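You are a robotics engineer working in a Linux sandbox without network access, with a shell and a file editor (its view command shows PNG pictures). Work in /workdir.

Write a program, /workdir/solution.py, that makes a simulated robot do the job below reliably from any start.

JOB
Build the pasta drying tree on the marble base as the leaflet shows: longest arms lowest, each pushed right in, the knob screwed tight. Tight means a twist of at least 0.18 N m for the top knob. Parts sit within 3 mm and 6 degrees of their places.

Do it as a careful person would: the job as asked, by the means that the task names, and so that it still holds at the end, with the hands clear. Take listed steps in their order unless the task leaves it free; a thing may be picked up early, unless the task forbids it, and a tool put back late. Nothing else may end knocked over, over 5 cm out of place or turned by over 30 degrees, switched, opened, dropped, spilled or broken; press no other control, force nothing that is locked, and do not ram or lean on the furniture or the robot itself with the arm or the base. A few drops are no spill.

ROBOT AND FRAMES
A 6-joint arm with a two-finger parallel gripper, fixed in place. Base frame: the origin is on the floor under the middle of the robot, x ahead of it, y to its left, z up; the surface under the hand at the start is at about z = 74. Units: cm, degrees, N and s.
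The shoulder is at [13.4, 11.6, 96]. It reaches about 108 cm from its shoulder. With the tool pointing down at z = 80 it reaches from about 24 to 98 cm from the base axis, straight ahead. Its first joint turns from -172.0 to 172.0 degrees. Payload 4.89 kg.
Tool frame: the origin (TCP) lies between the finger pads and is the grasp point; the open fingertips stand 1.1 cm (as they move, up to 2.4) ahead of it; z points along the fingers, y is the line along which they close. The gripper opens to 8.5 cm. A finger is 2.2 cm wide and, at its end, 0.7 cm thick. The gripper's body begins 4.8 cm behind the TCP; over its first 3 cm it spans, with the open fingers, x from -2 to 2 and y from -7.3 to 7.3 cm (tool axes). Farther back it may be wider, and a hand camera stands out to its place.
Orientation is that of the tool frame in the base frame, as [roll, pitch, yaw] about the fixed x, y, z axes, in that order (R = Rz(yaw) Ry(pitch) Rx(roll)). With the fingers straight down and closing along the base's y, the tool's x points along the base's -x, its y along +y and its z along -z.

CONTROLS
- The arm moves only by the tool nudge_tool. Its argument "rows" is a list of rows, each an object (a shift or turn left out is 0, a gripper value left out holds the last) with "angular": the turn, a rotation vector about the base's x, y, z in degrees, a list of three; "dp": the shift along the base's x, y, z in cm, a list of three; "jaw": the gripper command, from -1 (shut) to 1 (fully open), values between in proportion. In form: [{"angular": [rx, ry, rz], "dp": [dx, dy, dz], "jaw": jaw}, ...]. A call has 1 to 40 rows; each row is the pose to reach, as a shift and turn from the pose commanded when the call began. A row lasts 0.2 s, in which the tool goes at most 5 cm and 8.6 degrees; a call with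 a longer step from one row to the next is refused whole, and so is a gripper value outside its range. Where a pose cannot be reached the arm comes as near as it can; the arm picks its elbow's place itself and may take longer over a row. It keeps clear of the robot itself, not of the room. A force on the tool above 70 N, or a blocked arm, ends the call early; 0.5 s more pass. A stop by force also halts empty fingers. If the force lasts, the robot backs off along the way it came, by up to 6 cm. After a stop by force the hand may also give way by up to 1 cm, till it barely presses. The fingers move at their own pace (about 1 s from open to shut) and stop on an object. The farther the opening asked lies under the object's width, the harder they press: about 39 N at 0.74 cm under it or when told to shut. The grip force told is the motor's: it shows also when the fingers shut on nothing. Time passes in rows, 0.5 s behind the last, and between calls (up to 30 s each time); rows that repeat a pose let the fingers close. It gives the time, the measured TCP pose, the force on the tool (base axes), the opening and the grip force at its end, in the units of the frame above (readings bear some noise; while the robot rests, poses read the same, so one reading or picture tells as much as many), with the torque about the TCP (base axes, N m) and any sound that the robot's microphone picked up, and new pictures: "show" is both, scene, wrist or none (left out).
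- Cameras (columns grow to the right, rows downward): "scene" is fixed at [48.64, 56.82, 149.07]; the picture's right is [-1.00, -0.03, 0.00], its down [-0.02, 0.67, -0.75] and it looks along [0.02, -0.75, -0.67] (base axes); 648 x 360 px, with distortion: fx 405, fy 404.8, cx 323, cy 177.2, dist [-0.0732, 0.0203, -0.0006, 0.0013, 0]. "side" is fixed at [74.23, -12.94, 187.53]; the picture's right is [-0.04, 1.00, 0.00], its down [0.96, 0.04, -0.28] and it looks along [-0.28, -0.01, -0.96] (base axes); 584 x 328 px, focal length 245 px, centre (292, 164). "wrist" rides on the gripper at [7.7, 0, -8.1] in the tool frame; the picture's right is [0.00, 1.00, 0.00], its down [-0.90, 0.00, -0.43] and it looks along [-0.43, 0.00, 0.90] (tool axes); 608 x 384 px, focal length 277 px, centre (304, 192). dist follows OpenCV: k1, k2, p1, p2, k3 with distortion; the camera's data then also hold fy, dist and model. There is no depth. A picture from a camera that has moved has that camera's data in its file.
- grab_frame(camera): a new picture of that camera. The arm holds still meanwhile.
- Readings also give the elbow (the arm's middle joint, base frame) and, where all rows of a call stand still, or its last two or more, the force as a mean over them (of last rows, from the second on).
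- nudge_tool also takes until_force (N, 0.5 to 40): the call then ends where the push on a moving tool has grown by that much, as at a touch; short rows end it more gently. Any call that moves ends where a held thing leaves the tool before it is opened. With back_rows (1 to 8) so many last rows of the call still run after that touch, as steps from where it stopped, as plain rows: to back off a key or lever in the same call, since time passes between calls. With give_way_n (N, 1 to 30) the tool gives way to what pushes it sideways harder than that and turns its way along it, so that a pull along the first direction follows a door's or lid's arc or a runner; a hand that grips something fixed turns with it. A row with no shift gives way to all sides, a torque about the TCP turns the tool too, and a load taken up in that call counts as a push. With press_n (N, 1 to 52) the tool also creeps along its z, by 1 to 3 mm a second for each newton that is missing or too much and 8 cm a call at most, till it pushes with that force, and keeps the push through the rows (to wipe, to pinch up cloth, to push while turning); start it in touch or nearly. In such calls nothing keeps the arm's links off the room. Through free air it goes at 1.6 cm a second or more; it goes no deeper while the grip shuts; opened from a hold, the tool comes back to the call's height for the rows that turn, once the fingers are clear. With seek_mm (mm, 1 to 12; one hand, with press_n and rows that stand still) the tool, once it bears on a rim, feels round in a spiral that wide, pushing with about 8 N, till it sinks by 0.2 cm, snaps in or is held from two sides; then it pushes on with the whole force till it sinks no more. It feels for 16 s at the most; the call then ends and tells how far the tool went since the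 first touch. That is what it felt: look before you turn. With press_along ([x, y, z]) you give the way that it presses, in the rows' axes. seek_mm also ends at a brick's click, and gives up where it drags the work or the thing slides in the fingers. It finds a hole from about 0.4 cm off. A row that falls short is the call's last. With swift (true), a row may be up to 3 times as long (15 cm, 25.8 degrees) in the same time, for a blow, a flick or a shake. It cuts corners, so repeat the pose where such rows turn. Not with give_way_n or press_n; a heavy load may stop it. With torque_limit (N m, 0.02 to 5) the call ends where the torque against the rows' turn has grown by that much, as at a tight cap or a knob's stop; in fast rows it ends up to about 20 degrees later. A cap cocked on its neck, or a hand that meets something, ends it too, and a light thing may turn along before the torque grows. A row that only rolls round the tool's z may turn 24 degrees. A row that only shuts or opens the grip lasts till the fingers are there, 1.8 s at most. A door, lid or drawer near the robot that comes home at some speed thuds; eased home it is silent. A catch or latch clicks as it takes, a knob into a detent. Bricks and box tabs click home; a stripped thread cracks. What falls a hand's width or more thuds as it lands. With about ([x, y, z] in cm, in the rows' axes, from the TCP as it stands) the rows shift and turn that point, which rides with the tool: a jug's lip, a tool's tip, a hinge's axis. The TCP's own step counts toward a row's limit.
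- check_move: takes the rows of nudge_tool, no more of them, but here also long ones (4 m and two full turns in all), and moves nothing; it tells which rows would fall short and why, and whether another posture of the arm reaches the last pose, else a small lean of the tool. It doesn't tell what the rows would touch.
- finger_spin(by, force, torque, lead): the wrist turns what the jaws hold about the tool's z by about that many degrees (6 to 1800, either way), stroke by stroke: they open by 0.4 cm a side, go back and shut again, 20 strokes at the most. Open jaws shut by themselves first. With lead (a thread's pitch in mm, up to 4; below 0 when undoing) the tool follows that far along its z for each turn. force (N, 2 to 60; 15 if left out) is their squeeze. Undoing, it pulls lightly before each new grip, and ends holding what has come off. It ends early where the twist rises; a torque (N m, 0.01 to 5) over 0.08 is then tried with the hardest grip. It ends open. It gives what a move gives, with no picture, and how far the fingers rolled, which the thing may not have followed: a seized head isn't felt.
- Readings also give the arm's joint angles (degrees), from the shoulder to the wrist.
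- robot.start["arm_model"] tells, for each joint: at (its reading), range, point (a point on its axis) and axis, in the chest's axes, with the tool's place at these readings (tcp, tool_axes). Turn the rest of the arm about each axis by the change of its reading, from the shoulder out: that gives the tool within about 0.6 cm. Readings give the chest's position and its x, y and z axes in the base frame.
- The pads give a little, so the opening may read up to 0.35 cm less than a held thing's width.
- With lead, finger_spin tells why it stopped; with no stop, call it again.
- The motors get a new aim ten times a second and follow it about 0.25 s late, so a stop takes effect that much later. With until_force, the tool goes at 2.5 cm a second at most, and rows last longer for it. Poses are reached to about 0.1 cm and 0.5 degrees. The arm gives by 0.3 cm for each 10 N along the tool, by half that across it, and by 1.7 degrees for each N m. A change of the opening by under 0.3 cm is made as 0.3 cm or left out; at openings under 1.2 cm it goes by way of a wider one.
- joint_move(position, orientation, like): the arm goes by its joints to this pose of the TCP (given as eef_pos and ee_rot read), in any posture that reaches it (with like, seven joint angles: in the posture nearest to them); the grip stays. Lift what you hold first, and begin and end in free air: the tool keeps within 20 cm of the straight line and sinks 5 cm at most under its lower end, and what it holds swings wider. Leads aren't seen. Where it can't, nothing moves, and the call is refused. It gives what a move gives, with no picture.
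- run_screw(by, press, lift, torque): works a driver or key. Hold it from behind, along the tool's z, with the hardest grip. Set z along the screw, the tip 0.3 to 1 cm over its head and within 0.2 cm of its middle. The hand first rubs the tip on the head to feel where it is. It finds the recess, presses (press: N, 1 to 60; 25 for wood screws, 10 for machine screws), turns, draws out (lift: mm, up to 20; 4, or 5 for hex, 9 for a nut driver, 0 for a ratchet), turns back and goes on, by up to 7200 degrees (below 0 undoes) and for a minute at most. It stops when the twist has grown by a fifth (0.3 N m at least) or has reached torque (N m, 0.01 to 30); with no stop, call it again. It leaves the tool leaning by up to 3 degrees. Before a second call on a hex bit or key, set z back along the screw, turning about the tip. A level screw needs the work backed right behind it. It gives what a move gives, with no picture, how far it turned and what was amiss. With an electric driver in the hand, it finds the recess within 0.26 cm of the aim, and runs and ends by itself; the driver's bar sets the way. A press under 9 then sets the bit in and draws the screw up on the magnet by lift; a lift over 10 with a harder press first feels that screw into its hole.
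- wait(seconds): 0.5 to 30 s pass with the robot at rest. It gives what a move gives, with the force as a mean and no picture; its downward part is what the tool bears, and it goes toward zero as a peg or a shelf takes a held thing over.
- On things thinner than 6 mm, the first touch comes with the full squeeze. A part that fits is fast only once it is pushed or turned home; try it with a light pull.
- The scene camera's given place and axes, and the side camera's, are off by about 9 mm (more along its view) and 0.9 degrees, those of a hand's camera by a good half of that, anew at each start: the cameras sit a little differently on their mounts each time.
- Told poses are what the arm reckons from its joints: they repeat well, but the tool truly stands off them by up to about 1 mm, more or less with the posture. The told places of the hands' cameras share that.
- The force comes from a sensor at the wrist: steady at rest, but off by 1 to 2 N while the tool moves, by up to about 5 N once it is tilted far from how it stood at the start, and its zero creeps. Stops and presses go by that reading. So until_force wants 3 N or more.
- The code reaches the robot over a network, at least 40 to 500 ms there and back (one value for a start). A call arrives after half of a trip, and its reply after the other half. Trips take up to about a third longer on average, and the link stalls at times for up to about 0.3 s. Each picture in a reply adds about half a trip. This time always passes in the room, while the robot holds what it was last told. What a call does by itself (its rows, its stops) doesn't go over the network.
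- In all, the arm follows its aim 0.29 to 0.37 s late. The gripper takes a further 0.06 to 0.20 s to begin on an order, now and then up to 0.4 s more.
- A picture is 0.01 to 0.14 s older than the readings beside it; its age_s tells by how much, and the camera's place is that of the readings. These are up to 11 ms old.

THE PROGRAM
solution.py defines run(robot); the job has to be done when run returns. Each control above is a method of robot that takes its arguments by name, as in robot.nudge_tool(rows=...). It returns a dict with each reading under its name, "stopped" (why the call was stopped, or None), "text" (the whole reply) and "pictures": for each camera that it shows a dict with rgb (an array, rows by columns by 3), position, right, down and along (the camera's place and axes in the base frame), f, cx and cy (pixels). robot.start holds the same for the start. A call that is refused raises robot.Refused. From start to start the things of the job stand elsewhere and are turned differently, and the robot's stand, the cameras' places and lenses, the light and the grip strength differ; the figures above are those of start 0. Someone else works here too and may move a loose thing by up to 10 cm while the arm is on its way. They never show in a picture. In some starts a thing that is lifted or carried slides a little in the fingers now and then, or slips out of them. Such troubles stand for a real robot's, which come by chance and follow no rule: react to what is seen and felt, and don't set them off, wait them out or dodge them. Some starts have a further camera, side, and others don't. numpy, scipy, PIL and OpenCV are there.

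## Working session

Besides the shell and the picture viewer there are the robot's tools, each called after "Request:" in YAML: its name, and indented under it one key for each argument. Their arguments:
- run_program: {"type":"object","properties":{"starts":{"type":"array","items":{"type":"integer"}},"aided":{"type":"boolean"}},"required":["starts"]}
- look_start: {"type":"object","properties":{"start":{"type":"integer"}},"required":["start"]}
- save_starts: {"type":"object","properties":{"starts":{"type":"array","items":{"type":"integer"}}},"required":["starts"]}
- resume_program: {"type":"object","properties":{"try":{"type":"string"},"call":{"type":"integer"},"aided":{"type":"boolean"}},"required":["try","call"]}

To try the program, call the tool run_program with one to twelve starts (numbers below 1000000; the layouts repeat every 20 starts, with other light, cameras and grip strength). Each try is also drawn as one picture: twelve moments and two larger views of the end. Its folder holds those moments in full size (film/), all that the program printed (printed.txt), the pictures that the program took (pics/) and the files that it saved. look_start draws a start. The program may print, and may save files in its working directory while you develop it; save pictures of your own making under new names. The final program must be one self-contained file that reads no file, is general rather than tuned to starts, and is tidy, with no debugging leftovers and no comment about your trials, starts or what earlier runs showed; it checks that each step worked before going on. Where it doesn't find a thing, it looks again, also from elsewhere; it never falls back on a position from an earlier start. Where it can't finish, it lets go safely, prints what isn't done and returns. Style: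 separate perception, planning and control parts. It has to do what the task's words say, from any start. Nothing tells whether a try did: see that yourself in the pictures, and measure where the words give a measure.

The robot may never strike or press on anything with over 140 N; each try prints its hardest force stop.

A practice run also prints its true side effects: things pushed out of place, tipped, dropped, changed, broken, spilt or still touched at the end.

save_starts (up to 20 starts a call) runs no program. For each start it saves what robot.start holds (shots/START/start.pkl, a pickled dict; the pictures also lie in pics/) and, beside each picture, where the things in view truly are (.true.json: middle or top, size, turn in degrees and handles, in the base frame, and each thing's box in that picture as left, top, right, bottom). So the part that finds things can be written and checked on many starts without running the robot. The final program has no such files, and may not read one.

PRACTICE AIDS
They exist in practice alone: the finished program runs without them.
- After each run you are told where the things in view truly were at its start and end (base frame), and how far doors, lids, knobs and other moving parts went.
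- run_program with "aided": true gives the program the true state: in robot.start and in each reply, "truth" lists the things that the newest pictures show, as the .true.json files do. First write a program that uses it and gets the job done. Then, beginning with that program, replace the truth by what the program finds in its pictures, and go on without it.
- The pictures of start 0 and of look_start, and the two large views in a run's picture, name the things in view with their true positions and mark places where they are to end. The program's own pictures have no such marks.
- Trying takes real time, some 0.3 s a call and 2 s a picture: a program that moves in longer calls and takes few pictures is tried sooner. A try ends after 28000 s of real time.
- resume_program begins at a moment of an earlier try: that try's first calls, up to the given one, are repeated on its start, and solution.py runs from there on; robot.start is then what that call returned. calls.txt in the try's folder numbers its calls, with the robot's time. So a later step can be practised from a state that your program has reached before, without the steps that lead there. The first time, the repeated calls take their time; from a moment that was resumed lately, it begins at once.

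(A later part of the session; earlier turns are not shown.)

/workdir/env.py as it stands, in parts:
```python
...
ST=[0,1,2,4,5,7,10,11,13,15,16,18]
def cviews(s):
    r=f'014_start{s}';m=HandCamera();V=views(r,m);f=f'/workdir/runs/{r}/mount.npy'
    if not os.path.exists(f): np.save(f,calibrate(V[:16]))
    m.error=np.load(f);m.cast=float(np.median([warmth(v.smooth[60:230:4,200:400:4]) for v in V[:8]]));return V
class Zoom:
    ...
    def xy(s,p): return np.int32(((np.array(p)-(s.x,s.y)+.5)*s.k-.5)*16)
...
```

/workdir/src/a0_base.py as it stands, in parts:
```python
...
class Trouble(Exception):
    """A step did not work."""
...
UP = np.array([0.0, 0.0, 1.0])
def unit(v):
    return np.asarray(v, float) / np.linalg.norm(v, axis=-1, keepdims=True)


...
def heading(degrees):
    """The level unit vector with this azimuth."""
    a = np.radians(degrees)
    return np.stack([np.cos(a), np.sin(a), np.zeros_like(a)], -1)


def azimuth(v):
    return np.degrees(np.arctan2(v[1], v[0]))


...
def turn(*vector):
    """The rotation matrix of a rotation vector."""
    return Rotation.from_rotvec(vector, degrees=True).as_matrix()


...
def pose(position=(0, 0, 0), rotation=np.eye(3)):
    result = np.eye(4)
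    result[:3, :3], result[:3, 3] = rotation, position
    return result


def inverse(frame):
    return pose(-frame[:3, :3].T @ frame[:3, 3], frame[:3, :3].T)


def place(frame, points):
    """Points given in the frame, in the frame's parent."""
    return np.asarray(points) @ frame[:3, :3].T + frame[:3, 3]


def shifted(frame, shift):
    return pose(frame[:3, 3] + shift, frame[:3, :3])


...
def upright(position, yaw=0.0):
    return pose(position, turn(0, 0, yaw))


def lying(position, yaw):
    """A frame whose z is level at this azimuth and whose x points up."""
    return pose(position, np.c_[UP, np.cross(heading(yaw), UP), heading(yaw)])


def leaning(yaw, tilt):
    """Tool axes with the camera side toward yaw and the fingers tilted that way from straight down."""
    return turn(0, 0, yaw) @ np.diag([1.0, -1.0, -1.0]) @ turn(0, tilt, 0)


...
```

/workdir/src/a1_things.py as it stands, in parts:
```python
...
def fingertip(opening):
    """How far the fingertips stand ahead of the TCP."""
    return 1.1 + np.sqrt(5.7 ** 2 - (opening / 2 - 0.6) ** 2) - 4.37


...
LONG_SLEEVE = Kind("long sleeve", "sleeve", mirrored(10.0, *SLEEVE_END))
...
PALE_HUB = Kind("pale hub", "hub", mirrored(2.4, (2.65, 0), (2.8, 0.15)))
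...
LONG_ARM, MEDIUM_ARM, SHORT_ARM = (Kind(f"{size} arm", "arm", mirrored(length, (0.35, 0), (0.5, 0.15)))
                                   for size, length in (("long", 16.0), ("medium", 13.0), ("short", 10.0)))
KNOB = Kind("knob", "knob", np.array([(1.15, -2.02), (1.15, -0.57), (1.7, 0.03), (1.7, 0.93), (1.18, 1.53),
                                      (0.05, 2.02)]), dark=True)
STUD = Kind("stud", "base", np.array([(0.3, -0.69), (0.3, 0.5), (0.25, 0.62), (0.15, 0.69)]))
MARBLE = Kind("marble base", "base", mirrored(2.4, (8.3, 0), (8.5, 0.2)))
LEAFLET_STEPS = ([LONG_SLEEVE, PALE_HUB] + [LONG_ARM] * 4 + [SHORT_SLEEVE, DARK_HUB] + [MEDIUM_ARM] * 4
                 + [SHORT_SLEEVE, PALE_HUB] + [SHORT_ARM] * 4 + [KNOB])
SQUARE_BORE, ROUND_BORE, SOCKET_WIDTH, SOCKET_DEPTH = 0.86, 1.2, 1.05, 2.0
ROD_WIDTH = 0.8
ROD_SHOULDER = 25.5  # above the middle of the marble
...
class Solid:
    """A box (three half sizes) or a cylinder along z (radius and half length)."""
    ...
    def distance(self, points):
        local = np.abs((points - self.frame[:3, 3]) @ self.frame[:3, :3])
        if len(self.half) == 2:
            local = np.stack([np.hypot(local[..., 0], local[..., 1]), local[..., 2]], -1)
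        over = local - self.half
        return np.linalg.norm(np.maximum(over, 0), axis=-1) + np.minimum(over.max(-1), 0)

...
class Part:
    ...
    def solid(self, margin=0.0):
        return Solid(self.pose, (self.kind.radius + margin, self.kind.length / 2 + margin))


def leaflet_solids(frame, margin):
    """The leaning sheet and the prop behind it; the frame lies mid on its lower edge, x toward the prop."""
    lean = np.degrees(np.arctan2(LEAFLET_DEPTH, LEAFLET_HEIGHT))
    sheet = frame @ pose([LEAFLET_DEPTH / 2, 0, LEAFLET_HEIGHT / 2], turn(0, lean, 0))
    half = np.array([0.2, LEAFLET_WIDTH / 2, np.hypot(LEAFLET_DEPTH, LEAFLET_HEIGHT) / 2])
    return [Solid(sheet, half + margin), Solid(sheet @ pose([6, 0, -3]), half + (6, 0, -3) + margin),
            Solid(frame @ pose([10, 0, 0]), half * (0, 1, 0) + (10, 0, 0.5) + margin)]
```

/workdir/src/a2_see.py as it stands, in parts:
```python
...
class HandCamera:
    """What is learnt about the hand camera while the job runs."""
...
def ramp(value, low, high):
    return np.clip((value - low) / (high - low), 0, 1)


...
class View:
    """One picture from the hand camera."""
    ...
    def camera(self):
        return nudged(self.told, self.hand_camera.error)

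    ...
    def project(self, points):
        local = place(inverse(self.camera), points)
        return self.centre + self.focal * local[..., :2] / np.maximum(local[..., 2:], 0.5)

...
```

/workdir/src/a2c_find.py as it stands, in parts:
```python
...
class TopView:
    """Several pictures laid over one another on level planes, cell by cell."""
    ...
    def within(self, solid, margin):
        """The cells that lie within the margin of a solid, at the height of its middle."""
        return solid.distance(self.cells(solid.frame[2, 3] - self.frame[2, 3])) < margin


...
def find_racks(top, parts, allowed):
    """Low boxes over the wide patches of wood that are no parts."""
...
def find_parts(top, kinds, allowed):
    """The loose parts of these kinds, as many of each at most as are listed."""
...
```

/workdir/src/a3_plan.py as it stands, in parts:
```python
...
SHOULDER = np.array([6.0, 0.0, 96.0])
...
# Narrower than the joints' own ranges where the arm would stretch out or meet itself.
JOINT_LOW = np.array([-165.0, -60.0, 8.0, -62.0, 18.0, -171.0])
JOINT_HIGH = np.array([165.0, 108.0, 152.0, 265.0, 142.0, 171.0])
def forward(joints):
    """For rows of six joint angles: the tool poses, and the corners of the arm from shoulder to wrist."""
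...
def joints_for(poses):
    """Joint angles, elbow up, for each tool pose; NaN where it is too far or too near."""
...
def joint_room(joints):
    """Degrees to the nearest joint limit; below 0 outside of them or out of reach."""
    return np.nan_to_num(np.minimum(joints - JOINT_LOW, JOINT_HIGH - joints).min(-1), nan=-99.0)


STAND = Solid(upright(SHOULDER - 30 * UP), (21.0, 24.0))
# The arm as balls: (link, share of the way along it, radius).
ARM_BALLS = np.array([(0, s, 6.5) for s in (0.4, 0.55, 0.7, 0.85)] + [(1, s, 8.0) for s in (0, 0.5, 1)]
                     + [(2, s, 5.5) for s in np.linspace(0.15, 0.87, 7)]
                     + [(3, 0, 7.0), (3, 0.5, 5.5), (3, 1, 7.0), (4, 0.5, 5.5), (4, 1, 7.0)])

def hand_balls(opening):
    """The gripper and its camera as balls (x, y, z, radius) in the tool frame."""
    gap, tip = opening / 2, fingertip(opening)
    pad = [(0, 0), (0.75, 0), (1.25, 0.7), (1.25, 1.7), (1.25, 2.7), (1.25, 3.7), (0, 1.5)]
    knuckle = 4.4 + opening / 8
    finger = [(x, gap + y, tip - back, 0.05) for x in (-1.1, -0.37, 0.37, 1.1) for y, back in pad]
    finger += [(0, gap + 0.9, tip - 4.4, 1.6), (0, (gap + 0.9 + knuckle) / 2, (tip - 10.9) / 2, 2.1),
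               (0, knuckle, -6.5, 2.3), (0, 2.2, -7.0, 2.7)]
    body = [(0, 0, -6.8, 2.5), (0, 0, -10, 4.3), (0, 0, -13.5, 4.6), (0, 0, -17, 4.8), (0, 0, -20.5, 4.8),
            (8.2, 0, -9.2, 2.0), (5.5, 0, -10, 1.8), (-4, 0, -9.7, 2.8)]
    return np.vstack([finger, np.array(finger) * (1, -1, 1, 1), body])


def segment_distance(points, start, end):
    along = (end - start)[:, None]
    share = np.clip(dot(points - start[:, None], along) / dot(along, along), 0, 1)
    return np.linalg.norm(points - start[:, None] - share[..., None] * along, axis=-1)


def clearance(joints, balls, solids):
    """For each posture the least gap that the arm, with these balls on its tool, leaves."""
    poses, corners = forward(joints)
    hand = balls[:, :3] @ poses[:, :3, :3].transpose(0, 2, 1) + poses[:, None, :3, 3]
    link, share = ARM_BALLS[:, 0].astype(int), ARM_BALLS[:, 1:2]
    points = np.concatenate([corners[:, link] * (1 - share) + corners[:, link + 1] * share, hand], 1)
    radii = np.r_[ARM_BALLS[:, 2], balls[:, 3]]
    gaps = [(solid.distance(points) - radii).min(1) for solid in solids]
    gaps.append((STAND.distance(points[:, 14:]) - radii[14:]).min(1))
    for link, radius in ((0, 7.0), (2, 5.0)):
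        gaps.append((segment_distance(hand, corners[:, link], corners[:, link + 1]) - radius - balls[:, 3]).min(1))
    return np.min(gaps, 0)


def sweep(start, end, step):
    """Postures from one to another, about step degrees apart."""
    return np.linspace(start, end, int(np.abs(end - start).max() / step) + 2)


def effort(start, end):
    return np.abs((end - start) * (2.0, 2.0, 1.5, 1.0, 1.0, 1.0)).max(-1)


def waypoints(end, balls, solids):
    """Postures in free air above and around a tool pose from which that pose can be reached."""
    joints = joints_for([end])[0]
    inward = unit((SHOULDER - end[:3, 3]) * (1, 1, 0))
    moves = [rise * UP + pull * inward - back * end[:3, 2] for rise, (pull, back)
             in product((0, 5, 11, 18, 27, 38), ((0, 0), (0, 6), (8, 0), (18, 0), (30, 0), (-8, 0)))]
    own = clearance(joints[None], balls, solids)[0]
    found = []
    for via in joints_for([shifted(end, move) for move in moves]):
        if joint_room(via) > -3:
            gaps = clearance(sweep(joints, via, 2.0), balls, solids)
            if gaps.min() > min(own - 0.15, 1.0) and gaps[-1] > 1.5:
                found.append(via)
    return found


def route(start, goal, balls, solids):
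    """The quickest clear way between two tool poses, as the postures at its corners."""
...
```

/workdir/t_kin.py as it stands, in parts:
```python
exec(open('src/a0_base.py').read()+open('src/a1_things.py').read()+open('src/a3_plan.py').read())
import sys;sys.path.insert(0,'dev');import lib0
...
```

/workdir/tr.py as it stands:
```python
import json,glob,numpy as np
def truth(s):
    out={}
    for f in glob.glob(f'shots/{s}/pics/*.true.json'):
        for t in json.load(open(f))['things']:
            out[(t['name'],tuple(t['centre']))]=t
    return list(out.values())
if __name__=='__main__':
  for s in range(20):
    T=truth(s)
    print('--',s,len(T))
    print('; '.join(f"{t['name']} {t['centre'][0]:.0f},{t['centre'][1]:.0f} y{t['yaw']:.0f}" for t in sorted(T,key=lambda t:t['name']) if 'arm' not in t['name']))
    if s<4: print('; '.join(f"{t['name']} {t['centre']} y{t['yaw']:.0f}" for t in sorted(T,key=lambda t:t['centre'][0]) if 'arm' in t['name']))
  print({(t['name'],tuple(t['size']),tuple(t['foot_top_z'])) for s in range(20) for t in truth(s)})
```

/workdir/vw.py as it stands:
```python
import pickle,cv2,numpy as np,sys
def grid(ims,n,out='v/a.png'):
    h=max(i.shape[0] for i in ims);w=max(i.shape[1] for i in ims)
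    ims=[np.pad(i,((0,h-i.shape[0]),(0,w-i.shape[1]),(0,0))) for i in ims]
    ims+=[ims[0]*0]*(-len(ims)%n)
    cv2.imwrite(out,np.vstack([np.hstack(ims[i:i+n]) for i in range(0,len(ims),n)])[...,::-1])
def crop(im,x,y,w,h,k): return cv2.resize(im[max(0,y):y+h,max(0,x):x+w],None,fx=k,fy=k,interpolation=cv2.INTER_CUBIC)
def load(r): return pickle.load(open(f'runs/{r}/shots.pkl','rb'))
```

```bash
cd /workdir && python - <<'E'
s=open('src/a3_plan.py').read()
old=s[s.index('def clearance('):s.index('def sweep(')]
new='''def gaps(joints, balls, solids):
    """The gaps that the arm, with these balls on its tool, leaves to each solid and to itself, for each posture."""
    poses, corners = forward(joints)
    hand = balls[:, :3] @ poses[:, :3, :3].transpose(0, 2, 1) + poses[:, None, :3, 3]
    link, share = ARM_BALLS[:, 0].astype(int), ARM_BALLS[:, 1:2]
    points = np.concatenate([corners[:, link] * (1 - share) + corners[:, link + 1] * share, hand], 1)
    radii = np.r_[ARM_BALLS[:, 2], balls[:, 3]]
    found = [(solid.distance(points) - radii).min(1) for solid in solids]
    found.append((STAND.distance(points[:, 14:]) - radii[14:]).min(1))
    for link, radius in ((0, 7.0), (2, 5.0)):
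        found.append((segment_distance(hand, corners[:, link], corners[:, link + 1]) - radius - balls[:, 3]).min(1))
    return np.array(found)


def clearance(joints, balls, solids):
    return gaps(joints, balls, solids).min(0)


'''
s=s.replace(old,new)
s=s.replace('''            gaps = clearance(sweep(joints, via, 2.0), balls, solids)
            if gaps.min() > min(own - 0.15, 1.0) and gaps[-1] > 1.5:''','''            room = clearance(sweep(joints, via, 2.0), balls, solids)
            if room.min() > min(own - 0.15, 1.0) and room[-1] > 1.5:''')
open('src/a3_plan.py','w').write(s)
E
cat > src/a3b_grasp.py <<'E'


# ---- Where things are, and where they belong ----

class Site:
    """The table and what is on it. Parts that are built in keep their poses in the rod's frame."""

    def __init__(self, table, leaflet, rod):
        self.table, self.leaflet, self.rod = table, leaflet, rod
        self.loose, self.racks, self.built = [], [], []

    @property
    def marble(self):
        return Part(MARBLE, self.rod @ pose(-ROD_SHOULDER * UP))

    def in_room(self, part):
        return Part(part.kind, self.rod @ part.pose)

    def tree(self):
        """The marble, the rod and the built parts as solids."""
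        top = STUD.length
        rod = Solid(self.rod @ pose((top - ROD_SHOULDER) / 2 * UP), (0.71 * ROD_WIDTH, (top + ROD_SHOULDER) / 2))
        return [self.marble.solid(), rod] + [self.in_room(part).solid() for part in self.built]

    def solids(self, without=None):
        """All that the arm has to keep clear of, but for one loose part and the rack that it lies in."""
        deep, wide, _ = self.table.half
        top = self.table.frame @ pose(self.table.half[2] * UP)
        room = [Solid(top @ pose(-10 * UP), (300, 300, 10)), Solid(top @ pose((deep + 104, 0, 0)), (100, 300, 28))]
        room += [Solid(top @ pose((0, side * (wide + 106), 0)), (300, 100, 16)) for side in (1, -1)]
        racks = [rack for rack in self.racks if not without or rack.distance(without.centre) > 0.5]
        loose = [part.solid() for part in self.loose if part is not without]
        return room + leaflet_solids(self.leaflet, 0.7) + racks + loose + self.tree()

    def screens(self):
        """What may hide a loose part."""
        return leaflet_solids(self.leaflet, 0.3) + [Solid(each.frame, np.add(each.half, 0.3)) for each in self.tree()]

    def seats(self, kind):
        """The poses in the rod's frame at which the next part of this kind may go."""
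        stack = [part for part in self.built if part.kind.family != "arm"]
        if kind.family != "arm":
            level = MARBLE.length / 2 - ROD_SHOULDER + sum(part.kind.length for part in stack)
            return [pose((level + kind.length / 2) * UP)]
        hub = stack[-1]
        reach = hub.kind.radius - SOCKET_DEPTH + kind.length / 2
        seats = [hub.pose @ lying(reach * heading(yaw), yaw + 180) for yaw in hub.kind.sockets]
        return [seat for seat in seats if all(np.linalg.norm(part.centre - seat[:3, 3]) > 2 for part in self.built)]


# ---- Grasps ----

HOVER, LIFT, STAND_OFF = 7.0, 6.0, 1.5


def jaw_gap(kind):
    """The opening with which the fingers pass a part."""
    return 2.3 if kind.family == "arm" else 2 * kind.radius + 2.0


def grips(kind):
    """The ways to hold a part, as (cost, the tool's pose in the part's frame)."""
    tip, found = fingertip(2 * kind.radius), []
    if kind.family == "arm":
        for tilt, cost in ((55, 0.6), (45, 0.0), (33, 0.4), (22, 1.2), (11, 2.4), (0, 3.6)):
            cos, sin, _ = heading(tilt)
            tool = pose(((1 - tip) * sin, 0, tip * cos + 0.7 * sin - 0.65), leaning(0, tilt))
            found.append((cost, inverse(lying(0, 0)) @ tool))
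    elif kind is KNOB:
        found.append((0.0, pose((tip - 0.8) * UP, leaning(0, 0))))
    else:
        foot = (4.0 if kind is LONG_SLEEVE else 0.35) - kind.length / 2
        for tilt, cost in ((68, 0.8), (60, 0.0), (53, 0.5), (45, 1.2)):
            cos, sin, _ = heading(tilt)
            tool = pose((1.1 * cos - (tip - 0.3) * sin, 0, foot + tip * cos + 1.1 * sin), leaning(0, tilt))
            found += [(cost, upright(0, yaw) @ tool) for yaw in (range(0, 90, 10) if kind.family == "hub" else [0])]
    return found


def spins(kind):
    """The turns about its axis that leave a part as it was."""
    return [upright(0, yaw) for yaw in range(0, 360, 90 if kind.family == "hub" else 10)]


def carrying(kind, in_hand):
    """The hand and the part in it as balls in the tool frame."""
    levels = np.linspace(-0.5, 0.5, int(kind.length / kind.radius) + 1) * max(kind.length - kind.radius, 0)
    centres = place(in_hand, levels[:, None] * UP)
    return np.r_[hand_balls(2 * kind.radius), np.c_[centres, np.full(len(centres), 1.1 * kind.radius)]]


def backed(tool, distance):
    return tool @ pose(-distance * UP)


def pick_path(tool):
    """The tool's poses from where it looks at a part to where it has lifted it."""
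    return [backed(tool, HOVER), backed(tool, HOVER / 2), backed(tool, 1.5), tool, shifted(tool, 2 * UP),
            shifted(tool, LIFT * UP)]


def rod_lookouts(rod, tool):
    """Two poses beside the rod from which the camera sees its top past the part; tool is the pose at the seat."""
    yaw = azimuth(tool[:3, 0] + tool[:3, 2])
    rise = max(rod[2, 3] - 1.0 - tool[2, 3], 1.5)
    return [shifted(tool, rise * UP - 6.0 * heading(yaw) + side * heading(yaw + 90)) for side in (4.0, -4.0)]


def entry(kind, rod, seat, gap):
    """The part's pose when it lacks this gap to the mouth of its socket, or to the top of the stud."""
    if kind.family == "arm":
        return backed(seat, SOCKET_DEPTH + gap)
    return shifted(seat, (rod[2, 3] + STUD.length + gap + kind.length / 2 - seat[2, 3]) * UP)


def put_path(kind, rod, seat, grip):
    """The tool's poses from where it measures to where it has left the part."""
    first, last = entry(kind, rod, seat, STAND_OFF) @ grip, seat @ grip
    lookouts = [first] * 2 if kind.family == "arm" else rod_lookouts(rod, last)
    return lookouts + [first, shifted(last, (first - last)[:3, 3] / 2), last, backed(last, 3), backed(last, HOVER)]


def path_costs(paths, balls, solids):
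    """What speaks against each path of tool poses, infinite where it can't be taken; and its first posture."""
    paths = np.array(paths)
    joints = joints_for(paths.reshape(-1, 4, 4)).reshape(*paths.shape[:2], 6)
    room = joint_room(joints).min(1)
    able = (room > 0) & (np.abs(np.diff(joints, axis=1)).max((1, 2)) < 60) & (paths[:, 0, 2, 2] < -0.3)
    costs = np.full(len(paths), np.inf)
    if able.any():
        least = gaps(joints[able].reshape(-1, 6), balls, solids).reshape(-1, able.sum(), paths.shape[1]).min(2)
        cramped = 3 * (ramp(least, 2.0, 0.0) ** 2).sum(0) + 3 * ramp(room[able], 14, 0) ** 2
        costs[able] = np.where(least.min(0) > 0.1, cramped, np.inf)
    return costs, joints[:, 0]


@dataclass
class Plan:
    part: Part  # its pose is the one of its like poses that the grip refers to
    grip: np.ndarray
    seat: np.ndarray  # in the rod's frame
    cost: float


def plan_seat(site, kind, grip, balls, solids):
    """The seats for a part that is held this way, with their costs and first postures."""
    rolls = np.arange(-60, 61, 15)
    turns = [upright(0, roll) for roll in rolls] if kind.family == "arm" else spins(kind)
    seats = [seat @ each for seat in site.seats(kind) for each in turns]
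    costs, joints = path_costs([put_path(kind, site.rod, site.rod @ seat, grip) for seat in seats], balls, solids)
    if kind.family == "arm":
        costs += np.resize(np.abs(rolls) / 25, len(seats))
    return seats, costs, joints


def plan_part(site, parts, tool, haste):
    """The best way to bring one of these parts, all of one kind, to its seat; haste weighs the way to the part."""
    kind, now = parts[0].kind, joints_for([tool])[0]
    balls, best = hand_balls(jaw_gap(kind)), None
    likes = spins(kind) + [pose(0, turn(180, 0, 0)) @ each for each in spins(kind) if kind is not KNOB]
    for cost, grip in grips(kind):
        seats, put_costs, put_joints = plan_seat(site, kind, grip, balls, site.solids())
        for part in parts if np.isfinite(put_costs).any() else ():
            frames = [part.pose @ like for like in likes if abs((part.pose @ like @ grip)[2, 1]) < 0.1]
            if not frames:
                continue
            costs, joints = path_costs([pick_path(frame @ grip) for frame in frames], balls, site.solids(part))
            total = (cost + (costs + haste * effort(now, joints))[:, None] + put_costs
                     + 0.004 * effort(joints[:, None], put_joints))
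            pick, put = np.unravel_index(np.argmin(np.nan_to_num(total, nan=np.inf, posinf=np.inf)), total.shape)
            if total[pick, put] < (best.cost if best else np.inf):
                best = Plan(Part(kind, frames[pick]), grip, seats[put], total[pick, put])
    if best is None:
        raise Trouble(f"no way was found to bring the {kind.name} to its place")
    return best
E
cat > t_plan.py <<'E'
from env import *
S=pickle.load(open('v/scene.pkl','rb'));R=pickle.load(open('v/rods.pkl','rb'))
if not os.path.exists('v/parts.pkl'):
    out={}
    for s in ST:
        V=cviews(s);m,l,t=S[s];site=Site(Solid(*t),l,R[s]);table=site.table
        top=TopView(V[:14],shifted(table.frame,2*UP),(32,62),site.screens())
        allowed=top.within(Solid(table.frame,np.add(table.half,(0,0,9))),-1.5)
        P=find_parts(top,LEAFLET_STEPS,allowed);out[s]=([(p.kind.name,p.pose) for p in P],[(r.frame,r.half) for r in find_racks(top,P,allowed)]);print(s,len(P))
    pickle.dump(out,open('v/parts.pkl','wb'))
PP=pickle.load(open('v/parts.pkl','rb'));K={k.name:k for k in LEAFLET_STEPS}
for s in [int(a) for a in sys.argv[1:]] or ST:
    m,l,t=S[s];site=Site(Solid(*t),l,R[s]);site.loose=[Part(K[n],p) for n,p in PP[s][0]];site.racks=[Solid(*r) for r in PP[s][1]]
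    tool=pose([51,-13,114],leaning(180,0));o=[];t0=time.time();rows=0
    for kind in LEAFLET_STEPS:
        try:
            parts=[p for p in site.loose if p.kind is kind]
            if not parts: raise Trouble('missing')
            p=plan_part(site,parts,tool,.004);part=min(parts,key=lambda q:np.linalg.norm(q.centre-p.part.centre))
            pk=pick_path(p.part.pose@p.grip);pt=put_path(kind,site.rod,site.rod@p.seat,p.grip)
            r1=route(tool,pk[0],hand_balls(jaw_gap(kind)),site.solids());site.loose.remove(part)
            r2=route(pk[-1],pt[0],carrying(kind,inverse(p.grip)),site.solids());tool=pt[-1]
            site.built.append(Part(kind,p.seat))
            o.append(f"{np.degrees(np.arccos(-pk[3][2,2])):.0f}"+(f"r{np.degrees(np.arcsin(pt[4][2,1])):.0f}" if abs(pt[4][2,1])>.1 else '')+f":{p.cost:.0f}")
        except Trouble as e:
            o.append('['+kind.name+' '+str(e)[:12]+']');site.built.append(Part(kind,site.seats(kind)[0]))
    print(s,' '.join(o),round(time.time()-t0))
E
time python t_plan.py 0 2
```

```text
0 19
1 19
2 19
4 19
5 19
7 19
10 19
11 19
13 19
15 18
16 18
18 19
0 60:1 53:4 33:4 33:6 33r15:7 33r-15:7 60:5 45:5 45:1 33:4 45:4 22r30:7 [short sleeve no clear way] 45:6 45:1 33:2 33:2 45:2 0:1 21
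2 60:1 53:4 33:4 33:6 22:7 22r-30:9 53:5 [dark hub no way was f] 33:2 33:4 [medium arm no clear way] [medium arm no clear way] 60:5 [pale hub no way was f] 45:1 33:2 55r45:4 [short arm no way was f] 0:1 17
real	4m17.361s
user	4m12.597s
sys	0m3.540s
```

```bash
cd /workdir && cat > t.py <<'E'
from env import *
S=pickle.load(open('v/scene.pkl','rb'));R=pickle.load(open('v/rods.pkl','rb'));PP=pickle.load(open('v/parts.pkl','rb'));K={k.name:k for k in LEAFLET_STEPS}
def mk(s):
    m,l,t=S[s];site=Site(Solid(*t),l,R[s]);site.loose=[Part(K[n],p) for n,p in PP[s][0]];site.racks=[Solid(*r) for r in PP[s][1]];return site
def detail(path,balls,solids):
    J=joints_for(path);g=gaps(np.nan_to_num(J),balls,solids);return f"room {joint_room(J).min():.0f} "+' '.join(f"{i-len(solids) if i>=len(solids) else i}@{g[i].argmin()}:{g[i].min():.1f}" for i in np.argsort(g.min(1))[:4])
for s in (2,0):
  site=mk(s);print(s,site.rod[:3,3],[(p.kind.name,round(np.hypot(*(p.centre-SHOULDER)[:2]))) for p in site.loose if p.kind.family=='hub'])
  site.built=[Part(LONG_SLEEVE,site.seats(LONG_SLEEVE)[0])]
  for part in [p for p in site.loose if p.kind.family=='hub']:
    for c,g in grips(part.kind)[::9]:
        paths=[pick_path(part.pose@upright(0,y)@g) for y in range(0,360,5)]
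        cs,_=path_costs(paths,hand_balls(7.6),site.solids(part));i=cs.argmin() if np.isfinite(cs).any() else np.argmax([joint_room(joints_for(p)).min() for p in paths])
        print(part.kind.name,round(np.degrees(np.arccos(-g[2,2]))),np.isfinite(cs).sum(),round(cs[i],1),detail(paths[i],hand_balls(7.6),site.solids(part)))
  for c,g in grips(PALE_HUB)[::9]:
    paths=[put_path(PALE_HUB,site.rod,site.rod@site.seats(PALE_HUB)[0]@upright(0,y),g) for y in range(0,360,5)]
    cs,_=path_costs(paths,hand_balls(7.6),site.solids());i=cs.argmin();print('put',np.isfinite(cs).sum(),round(cs[i],1),detail(paths[i],hand_balls(7.6),site.solids()),len(site.solids()))
  site.built.append(Part(PALE_HUB,site.seats(PALE_HUB)[0]))
  for c,g in grips(LONG_ARM):
    o=[]
    for seat in site.seats(LONG_ARM):
        paths=[put_path(LONG_ARM,site.rod,site.rod@seat@upright(0,y),g) for y in range(-60,61,15)]
        cs,_=path_costs(paths,hand_balls(2.3),site.solids());i=(cs+np.abs(np.arange(-60,61,15))/25).argmin();o.append(f"{i*15-60}:{cs[i]:.1f} "+detail(paths[i],hand_balls(2.3),site.solids())[:27])
    print(c,' | '.join(o))
E
python t.py
```

```text
2 [ 71.612 -30.205 100.723] [('dark hub', 96), ('pale hub', 106), ('pale hub', 92)]
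dark hub 68 0 inf room 18 27@3:-6.5 17@0:-4.9 0@3:-4.1 29@3:-2.7
dark hub 60 0 inf room 24 29@3:-4.0 28@5:-3.1 27@3:-2.3 17@1:-0.8
dark hub 53 4 2.6 room 7 0@3:0.6 29@3:1.3 12@3:1.8 11@3:1.8
dark hub 45 4 1.7 room 10 0@3:0.6 28@3:1.8 29@3:3.0 18@3:4.4
pale hub 68 0 inf room 5 27@3:-6.7 0@3:-4.8 29@0:-4.4 28@0:-3.5
pale hub 60 0 inf room 9 29@0:-5.0 28@0:-4.1 27@3:-3.2 7@3:-1.3
pale hub 53 0 inf room 10 29@0:-3.7 28@0:-3.5 27@3:0.1 0@3:0.6
pale hub 45 0 inf room 6 28@3:-4.7 29@3:-3.0 0@3:0.7 27@3:3.4
pale hub 68 0 inf room 17 0@3:-4.1 27@2:-3.4 10@3:-1.0 11@3:-0.9
pale hub 60 2 3.4 room 4 0@3:0.5 2@0:3.8 2@0:3.9 7@3:5.6
pale hub 53 16 1.3 room 15 0@3:0.7 10@3:4.9 7@3:5.0 2@0:5.5
pale hub 45 27 1.2 room 18 0@3:0.7 7@3:4.9 10@3:5.0 2@3:5.8
put 21 0.0 room 17 30@4:2.3 29@3:3.2 24@4:5.7 23@4:6.0 31
put 26 0.0 room 22 29@4:2.2 30@4:2.3 23@4:7.7 2@4:9.1 31
put 33 1.6 room 24 29@4:0.5 30@4:2.4 2@2:9.2 23@4:9.9 31
put 0 inf room 28 29@4:-1.4 30@4:2.4 2@4:8.8 28@4:10.7 31
0.6 -60:inf room -99 2@4:1.6 1@0:7.8 0@ | 45:1.3 room 5 2@6:4.0 31@4:4.5 30@ | 0:0.0 room 19 31@4:4.6 30@4:6.2 2 | -60:inf room 14 5@0:-4.6 4@0:-4.6 3
0.0 -60:inf room -99 2@6:2.9 1@6:8.0 0@ | 0:0.5 room 8 2@6:4.3 31@4:4.6 30@ | 0:0.0 room 25 31@4:4.6 30@4:6.2 2 | -60:inf room 10 4@0:-0.2 5@0:-0.2 3
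0.4 -60:inf room -99 2@6:4.7 1@6:9.4 0@ | 0:0.0 room 20 31@4:4.6 29@4:5.1 2 | 0:0.0 room 30 31@4:4.6 29@4:5.1 3 | -30:0.0 room 31 5@0:1.8 4@0:1.8 31@
1.2 30:0.0 room 17 29@4:3.0 31@4:4.6 2 | 0:0.0 room 31 29@4:2.6 31@4:4.7 3 | 0:0.0 room 37 29@4:2.6 31@4:4.7 3 | 0:0.0 room 30 5@0:1.8 4@0:1.8 29@
2.4 15:0.1 room 32 29@4:1.7 31@4:4.8 3 | -15:0.1 room 36 29@4:1.7 31@4:4.8 3 | 15:0.1 room 39 29@4:1.7 31@4:4.8 3 | -15:0.1 room 54 29@4:1.7 31@4:4.8 5
3.6 45:0.6 room 9 29@0:1.4 2@4:2.2 31@ | -30:0.0 room 23 29@4:3.0 31@4:4.9 3 | -30:0.0 room 23 29@4:3.0 31@4:4.9 2 | -30:0.0 room 49 29@4:3.0 31@4:4.9 5
0 [ 57.265 -23.783 100.691] [('dark hub', 46), ('pale hub', 90), ('pale hub', 71)]
dark hub 68 0 inf room 54 29@2:-3.8 27@3:-3.2 28@3:-3.1 0@3:-0.8
dark hub 60 8 3.5 room 29 0@3:0.5 7@2:0.9 27@3:0.9 25@1:1.9
dark hub 53 21 1.9 room 11 0@3:0.6 7@3:1.5 2@4:1.8 27@3:2.4
dark hub 45 28 1.4 room 25 0@3:0.6 27@3:2.1 7@3:2.8 28@3:3.8
pale hub 68 0 inf room 18 27@2:-5.5 0@3:-3.9 26@3:-3.4 29@0:-3.4
pale hub 60 0 inf room 24 29@0:-3.1 28@0:-2.1 27@3:-1.5 26@3:-1.2
pale hub 53 13 2.0 room 8 0@3:0.6 20@3:1.8 18@3:2.1 16@3:2.2
pale hub 45 19 1.3 room 15 0@3:0.7 28@5:4.2 20@3:4.5 22@3:4.5
pale hub 68 0 inf room 26 5@0:-2.1 4@0:-1.9 0@3:-0.8 1@0:1.5
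pale hub 60 4 3.5 room 16 1@0:0.4 0@3:0.5 28@3:2.1 4@0:2.6
pale hub 53 16 1.5 room 29 0@3:0.6 28@3:2.1 1@0:2.5 4@0:3.3
pale hub 45 38 1.4 room 18 0@3:0.6 28@1:2.2 24@3:3.0 27@3:3.8
put 14 0.0 room 17 30@4:2.3 29@3:3.2 4@6:7.3 5@6:7.3 31
put 34 0.0 room 14 29@4:2.2 4@5:2.2 30@4:2.3 1@6:2.9 31
put 59 1.6 room 17 29@4:0.5 30@4:2.4 4@4:5.1 1@6:5.4 31
put 0 inf room 45 29@4:-1.4 30@4:2.4 4@5:3.7 5@4:5.5 31
0.6 -60:inf room -9 2@4:2.4 31@4:4.5 30 | 30:0.6 room 8 31@4:4.5 30@4:6.1 0@ | -60:inf room 20 4@0:-3.1 5@0:-3.1 3 | -60:inf room -99 2@4:1.5 1@0:7.8 0@
0.0 0:0.7 room 7 2@6:4.2 31@4:4.6 30@ | 30:0.0 room 14 31@4:4.5 30@4:6.0 2 | -45:3.0 room 23 4@0:0.6 5@0:0.6 31@ | 15:0.0 room 20 31@4:4.5 2@6:5.8 30
0.4 0:0.0 room 20 31@4:4.6 29@4:5.1 2 | 15:0.0 room 14 31@4:4.6 29@4:5.9 3 | -15:0.1 room 44 4@0:1.8 5@0:1.8 31@ | 0:0.0 room 36 31@4:4.6 29@4:5.1 3
1.2 0:0.0 room 31 29@4:2.6 31@4:4.7 3 | 0:0.0 room 13 29@4:2.6 31@4:4.7 3 | 0:0.0 room 58 4@0:2.5 5@0:2.5 29@ | 0:0.0 room 41 29@4:2.6 31@4:4.7 3
2.4 15:0.1 room 24 29@4:1.7 31@4:4.8 3 | 15:0.1 room 27 29@4:1.7 31@4:4.8 3 | -15:0.1 room 46 29@4:1.7 31@4:4.8 4 | -15:0.1 room 57 29@4:1.7 31@4:4.8 3
3.6 -30:0.0 room 40 29@4:3.0 31@4:4.9 3 | -30:0.0 room 16 29@4:3.0 31@4:4.9 2 | -30:0.0 room 31 29@4:3.0 31@4:4.9 3 | -30:0.0 room 50 29@4:3.0 31@4:4.9 3
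```

```bash
cd /workdir && cat > t.py <<'E'
from env import *
S=pickle.load(open('v/scene.pkl','rb'));K={k.name:k for k in LEAFLET_STEPS}
def grip(kind,tilt):
    tip=fingertip(2*kind.radius);foot=(4.0 if kind is LONG_SLEEVE else 0.35) - kind.length / 2
    cos, sin, _ = heading(tilt)
    return pose(((1.1 * cos - (tip - 0.3) * sin)*min(tilt/45,1), 0, foot + tip * cos + 1.1 * sin), leaning(0, tilt))
for s in range(20):
    T=truth(s);b=[x for x in T if 'base' in x['name']][0]
    rod=upright(np.array(b['centre'])+12.7*UP,b['yaw']+45)
    if s in S: site=Site(Solid(*S[s][2]),S[s][1],rod)
    else: site=Site(Solid(upright([50,0,72]),(200,200,2)),upright([300,0,74]),rod)
    site.loose=[Part(K[x['name']],upright(x['centre']) if 'arm' not in x['name'] else lying(x['centre'],x['yaw'])) for x in T if x is not b]
    o=[]
    for part in site.loose:
        if part.kind.family=='arm': continue
        w=''
        for n in (0,6,12):
            site.built=[]
            for k in LEAFLET_STEPS[:n]: site.built.append(Part(k,site.seats(k)[0]))
            f=[t for t in (0,15,30,38,45,53,60) if np.isfinite(path_costs([pick_path(part.pose@upright(0,y)@grip(part.kind,t)) for y in range(0,360,5)],hand_balls(jaw_gap(part.kind)),site.solids(part))[0]).sum()>1]
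            w+=f" {min(f)}-{max(f)}" if f else ' X'
            if part.kind is LONG_SLEEVE: break
        if w.count('-60')<len(w.split()): o.append(f"{part.kind.name[:6]}@{np.hypot(*(part.centre-SHOULDER)[:2]):.0f}{w}")
    print(s,'; '.join(o))
E
time python t.py
```

```text
0 short @61 0-53 0-53 0-53; dark h@46 0-60 0-45 0-45; short @69 0-53 30-53 30-45; pale h@90 15-53 15-53 15-38
1 pale h@90 30-53 30-45 X; dark h@82 0-53 X X; pale h@84 0-53 0-53 0-53
2 pale h@106 X X X; short @61 0-60 0-38 0-38; dark h@96 15-53 15-15 X
3 short @91 0-53 0-53 0-53; dark h@92 15-53 15-53 15-53; pale h@94 15-53 15-53 15-53
4 pale h@72 0-53 0-53 0-53
5 short @76 0-53 0-53 0-53; dark h@89 15-60 15-45 15-45; pale h@104 38-53 38-53 38-53
6 pale h@71 15-60 15-45 30-45; pale h@98 30-60 30-53 30-53
7 dark h@80 0-53 0-30 0-15; pale h@88 15-53 15-53 15-38
8 short @73 0-53 0-53 0-53; pale h@85 0-53 0-53 0-53
9 dark h@77 0-45 0-45 0-45; pale h@74 15-60 15-53 30-45
10 pale h@94 30-53 30-38 X; short @86 0-53 0-53 0-53; pale h@88 0-53 0-45 0-45
11 pale h@88 15-53 15-45 15-15; short @58 0-53 0-53 0-53; dark h@88 0-15 0-15 15-15; short @80 15-38 15-15 X; pale h@100 30-53 30-53 30-53
12 pale h@84 30-60 30-60 30-38; dark h@100 30-60 30-53 30-53; pale h@106 X X X
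13 pale h@94 15-53 15-53 15-53; short @79 0-53 0-53 0-53; dark h@82 0-53 0-53 15-53; short @72 0-53 0-45 0-45; pale h@91 38-53 X X
14 pale h@83 0-53 0-53 0-53; dark h@87 0-60 0-45 0-45; pale h@102 30-53 30-30 X
15 short @69 0-53 0-53 0-53; dark h@95 15-53 15-53 15-53; pale h@87 15-53 15-53 15-30
16 pale h@91 0-15 0-15 15-15; dark h@69 0-60 0-53 15-53; short @69 0-53 0-53 30-53; pale h@89 0-53 0-53 0-53
17 pale h@104 38-53 38-45 38-45; dark h@66 15-60 15-53 15-53; short @42 0-60 15-53 30-53
18 pale h@83 15-53 15-53 15-38; short @66 0-45 0-45 45-45; pale h@80 0-60 0-60 0-53
19 dark h@86 0-53 0-53 0-53; pale h@89 0-60 0-53 0-53
real	2m59.569s
user	2m36.786s
sys	0m22.488s
```

```bash
cd /workdir && cat > t.py <<'E'
from env import *
S=pickle.load(open('v/scene.pkl','rb'));K={k.name:k for k in LEAFLET_STEPS}
st=pickle.load(open('shots/2/start.pkl','rb'));print([(j['range'],np.round(j['point'],1).tolist()) for j in st['arm_model']['joints']] if 'joints' in st['arm_model'] else st['arm_model'])
def grip(kind,tilt):
    tip=fingertip(2*kind.radius);foot=(4.0 if kind is LONG_SLEEVE else 0.35) - kind.length / 2
    cos, sin, _ = heading(tilt)
    return pose(((1.1 * cos - (tip - 0.3) * sin)*min(tilt/45,1), 0, foot + tip * cos + 1.1 * sin), leaning(0, tilt))
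for s in (2,12):
    T=truth(s);b=[x for x in T if 'base' in x['name']][0]
    rod=upright(np.array(b['centre'])+12.7*UP,b['yaw']+45)
    site=Site(Solid(upright([50,0,72]),(200,200,2)),upright([300,0,74]),rod)
    site.loose=[Part(K[x['name']],upright(x['centre'])) for x in T if 'hub' in x['name']]
    print(s,b['centre'],[(p.kind.name,p.centre) for p in site.loose])
    part=max(site.loose,key=lambda p:np.linalg.norm(p.centre-SHOULDER));az=azimuth(part.centre-SHOULDER)
    for t in (30,38,45,53,60):
        ys=np.arange(-70,71,10);P=np.array([part.pose@upright(0,az+y)@grip(part.kind,t) for y in ys]);J=joints_for(P)
        g=gaps(np.nan_to_num(J),hand_balls(7.6),site.tree()+site.solids()[:1])
        print(t,' '.join(f"{y}:b{j[2]:.0f},r{g[1,i]:.1f},m{g[0,i]:.0f}" for i,(y,j) in enumerate(zip(ys,J)) if np.isfinite(j).all()))
E
time python t.py
```

```text
{'at': [-31.95, 10.17, 0.0, 100.03, 110.2, 90.02, -32.01], 'range': [[-170.0, 170.0], [-95.0, 112.0], [0.0, 0.0], [2.0, 164.0], [-66.0, 273.0], [-170.0, 170.0], [-175.0, 175.0]], 'point': [[6.0, 0.0, 0.0], [13.3, 11.71, 0.0], [13.3, 11.71, 0.0], [12.74, -3.38, 41.83], [43.95, -22.85, 28.3], [50.67, -12.07, 28.29], [59.16, -17.37, 18.29]], 'axis': [[0.0, 0.0, 1.0], [0.5292, 0.8485, 0.0], [0.0, 0.0, 0.0], [0.5292, 0.8485, 0.0], [-0.5292, -0.8485, 0.0], [-0.8485, 0.5292, 0.0], [-0.0002, -0.0002, -1.0]], 'slides': [False, False, False, False, False, False, False], 'tcp': [59.15, -17.37, 4.09], 'tool_axes': [[-1.0, -0.0009, 0.0002], [-0.0009, 1.0, -0.0002], [-0.0002, -0.0002, -1.0]]}
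2 [71.6, -30.3, 88.0] [('pale hub', array([108.6, -26.9,  75.2])), ('dark hub', array([ 95.9, -33.4,  75.2])), ('pale hub', array([97.8,  7.4, 75.2]))]
30 
38 
45 -10:b11,r-1.7,m3 0:b16,r-3.9,m3 10:b14,r-4.7,m3 20:b5,r-3.1,m4
53 -20:b11,r1.3,m0 -10:b20,r-1.2,m-0 0:b24,r-3.6,m-0 10:b23,r-3.5,m-0 20:b17,r-1.7,m0
60 -20:b12,r1.8,m-3 -10:b22,r-1.3,m-4 0:b25,r-4.4,m-4 10:b24,r-3.6,m-3 20:b19,r-0.7,m-3
12 [59.2, -33.1, 88.0] [('pale hub', array([ 83.7, -32.4,  75.2])), ('dark hub', array([105.8,  -2.2,  75.2])), ('pale hub', array([107. , -31.9,  75.2]))]
30 
38 
45 -10:b13,r2.3,m8 0:b17,r0.1,m7 10:b16,r-2.0,m7 20:b9,r-3.9,m7
53 -20:b13,r4.8,m5 -10:b22,r2.4,m5 0:b25,r-0.0,m4 10:b24,r-2.3,m4 20:b19,r-4.4,m4 30:b1,r-4.9,m4
60 -20:b14,r5.2,m3 -10:b23,r2.5,m2 0:b26,r-0.1,m1 10:b25,r-2.6,m1 20:b20,r-4.4,m1 30:b3,r-4.0,m1
real	0m0.522s
user	0m0.599s
sys	0m0.067s
```

Request:
look_start:
  start: 12

```text
time_s: 0.0
eef_pos: [62.05, 7.27, 104.36]
ee_rot: [180.0, 0.0, 180.0]
force: [0.0, 0.0, 0.0]
torque: [0.0, 0.0, 0.0]
grip_width: 8.53
grasp_force: 0.1
joint angles: [-6.4, 9.3, 0.0, 94.6, 103.8, 90.0, -6.4]
elbow: [12.88, -0.11, 137.88]
chest position: [0.01, 0.01, 95.99]
chest axes: [[1.0, 0.0004, 0.0], [-0.0004, 1.0, 0.0], [0.0, 0.0, 1.0]]
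pictures: runs/015_start12/pics/000_scene.png, runs/015_start12/pics/000_wrist.png, runs/015_start12/pics/000_side.png
```

View /workdir/runs/015_start12/pics/000_scene.png

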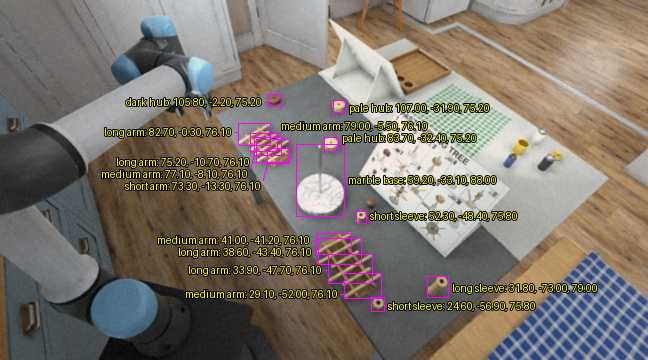

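```bash
cd /workdir && python - <<'E'
s=open('src/a3_plan.py').read()
old=s[s.index('ARM_BALLS = np'):s.index('def hand_balls')]
new='''ARM_BALLS = np.array([(0, s, 6.0) for s in (0.4, 0.55, 0.7, 0.85)] + [(1, s, 7.0) for s in (-0.1, 0.4, 0.9)]
                     + [(2, s, 5.6 - 1.2 * s) for s in np.linspace(0.15, 0.9, 10)]
                     + [(3, s, 4.7) for s in (-0.18, 0.1, 0.4, 0.7, 1)] + [(4, s, 4.7) for s in (-0.25, 0.35, 0.7, 1)])


'''
s=s.replace(old,new)
s=s.replace('''    body = [(0, 0, -6.8, 2.5), (0, 0, -10, 4.3), (0, 0, -13.5, 4.6), (0, 0, -17, 4.8), (0, 0, -20.5, 4.8),
            (8.2, 0, -9.2, 2.0), (5.5, 0, -10, 1.8), (-4, 0, -9.7, 2.8)]''','''    body = [(0, 0, -6.8, 2.5), (0, 0, -10, 4.3), (8.2, 0, -9.2, 2.0), (5.5, 0, -10, 1.8), (-4, 0, -9.7, 2.8)]
    body += [(0, 0, z, 4.6) for z in (-13.5, -17, -20.5, -26.6)]''')
s=s.replace("points[:, 14:]) - radii[14:]","points[:, 17:]) - radii[17:]")
s=s.replace("JOINT_LOW = np.array([-165.0, -60.0, 8.0,","JOINT_LOW = np.array([-165.0, -60.0, 6.0,")
open('src/a3_plan.py','w').write(s)
E
cat > t.py <<'E'
from env import *
ims=[]
for s in (12,0,3):
  st=pickle.load(open(f'shots/{s}/start.pkl','rb'))
  J=np.delete(np.array(st['joint angles']),2)[None];P,C=forward(J)
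  link, share = ARM_BALLS[:, 0].astype(int), ARM_BALLS[:, 1:2]
  B=np.c_[C[0, link] * (1 - share) + C[0, link + 1] * share,ARM_BALLS[:,2]];H=hand_balls(8.5);B=np.r_[B,np.c_[place(P[0],H[:,:3]),H[:,3]][-9:]]
  for cam in ('scene','side'):
    if cam not in st['pictures']: continue
    v=View(st['pictures'][cam],HandCamera(),8);c=v.project(C[0,4]);z=Zoom(v,c,200,200,3) if cam=='scene' else Zoom(v,c,150,150,4)
    m=np.zeros(z.im.shape[:2],np.uint8)
    for b in B:
        d=np.linalg.norm(b[:3]-v.camera[:3,3]);pts=unit(np.random.randn(300,3))*b[3]+b[:3]
        cv2.fillConvexPoly(m,cv2.convexHull(z.xy(v.project(pts))//16),1)
    cv2.drawContours(z.im,cv2.findContours(m,cv2.RETR_LIST,1)[0],-1,(255,0,0),1);ims.append(z.im)
grid(ims,3)
E
python t.py
```

```text
(no output)
```

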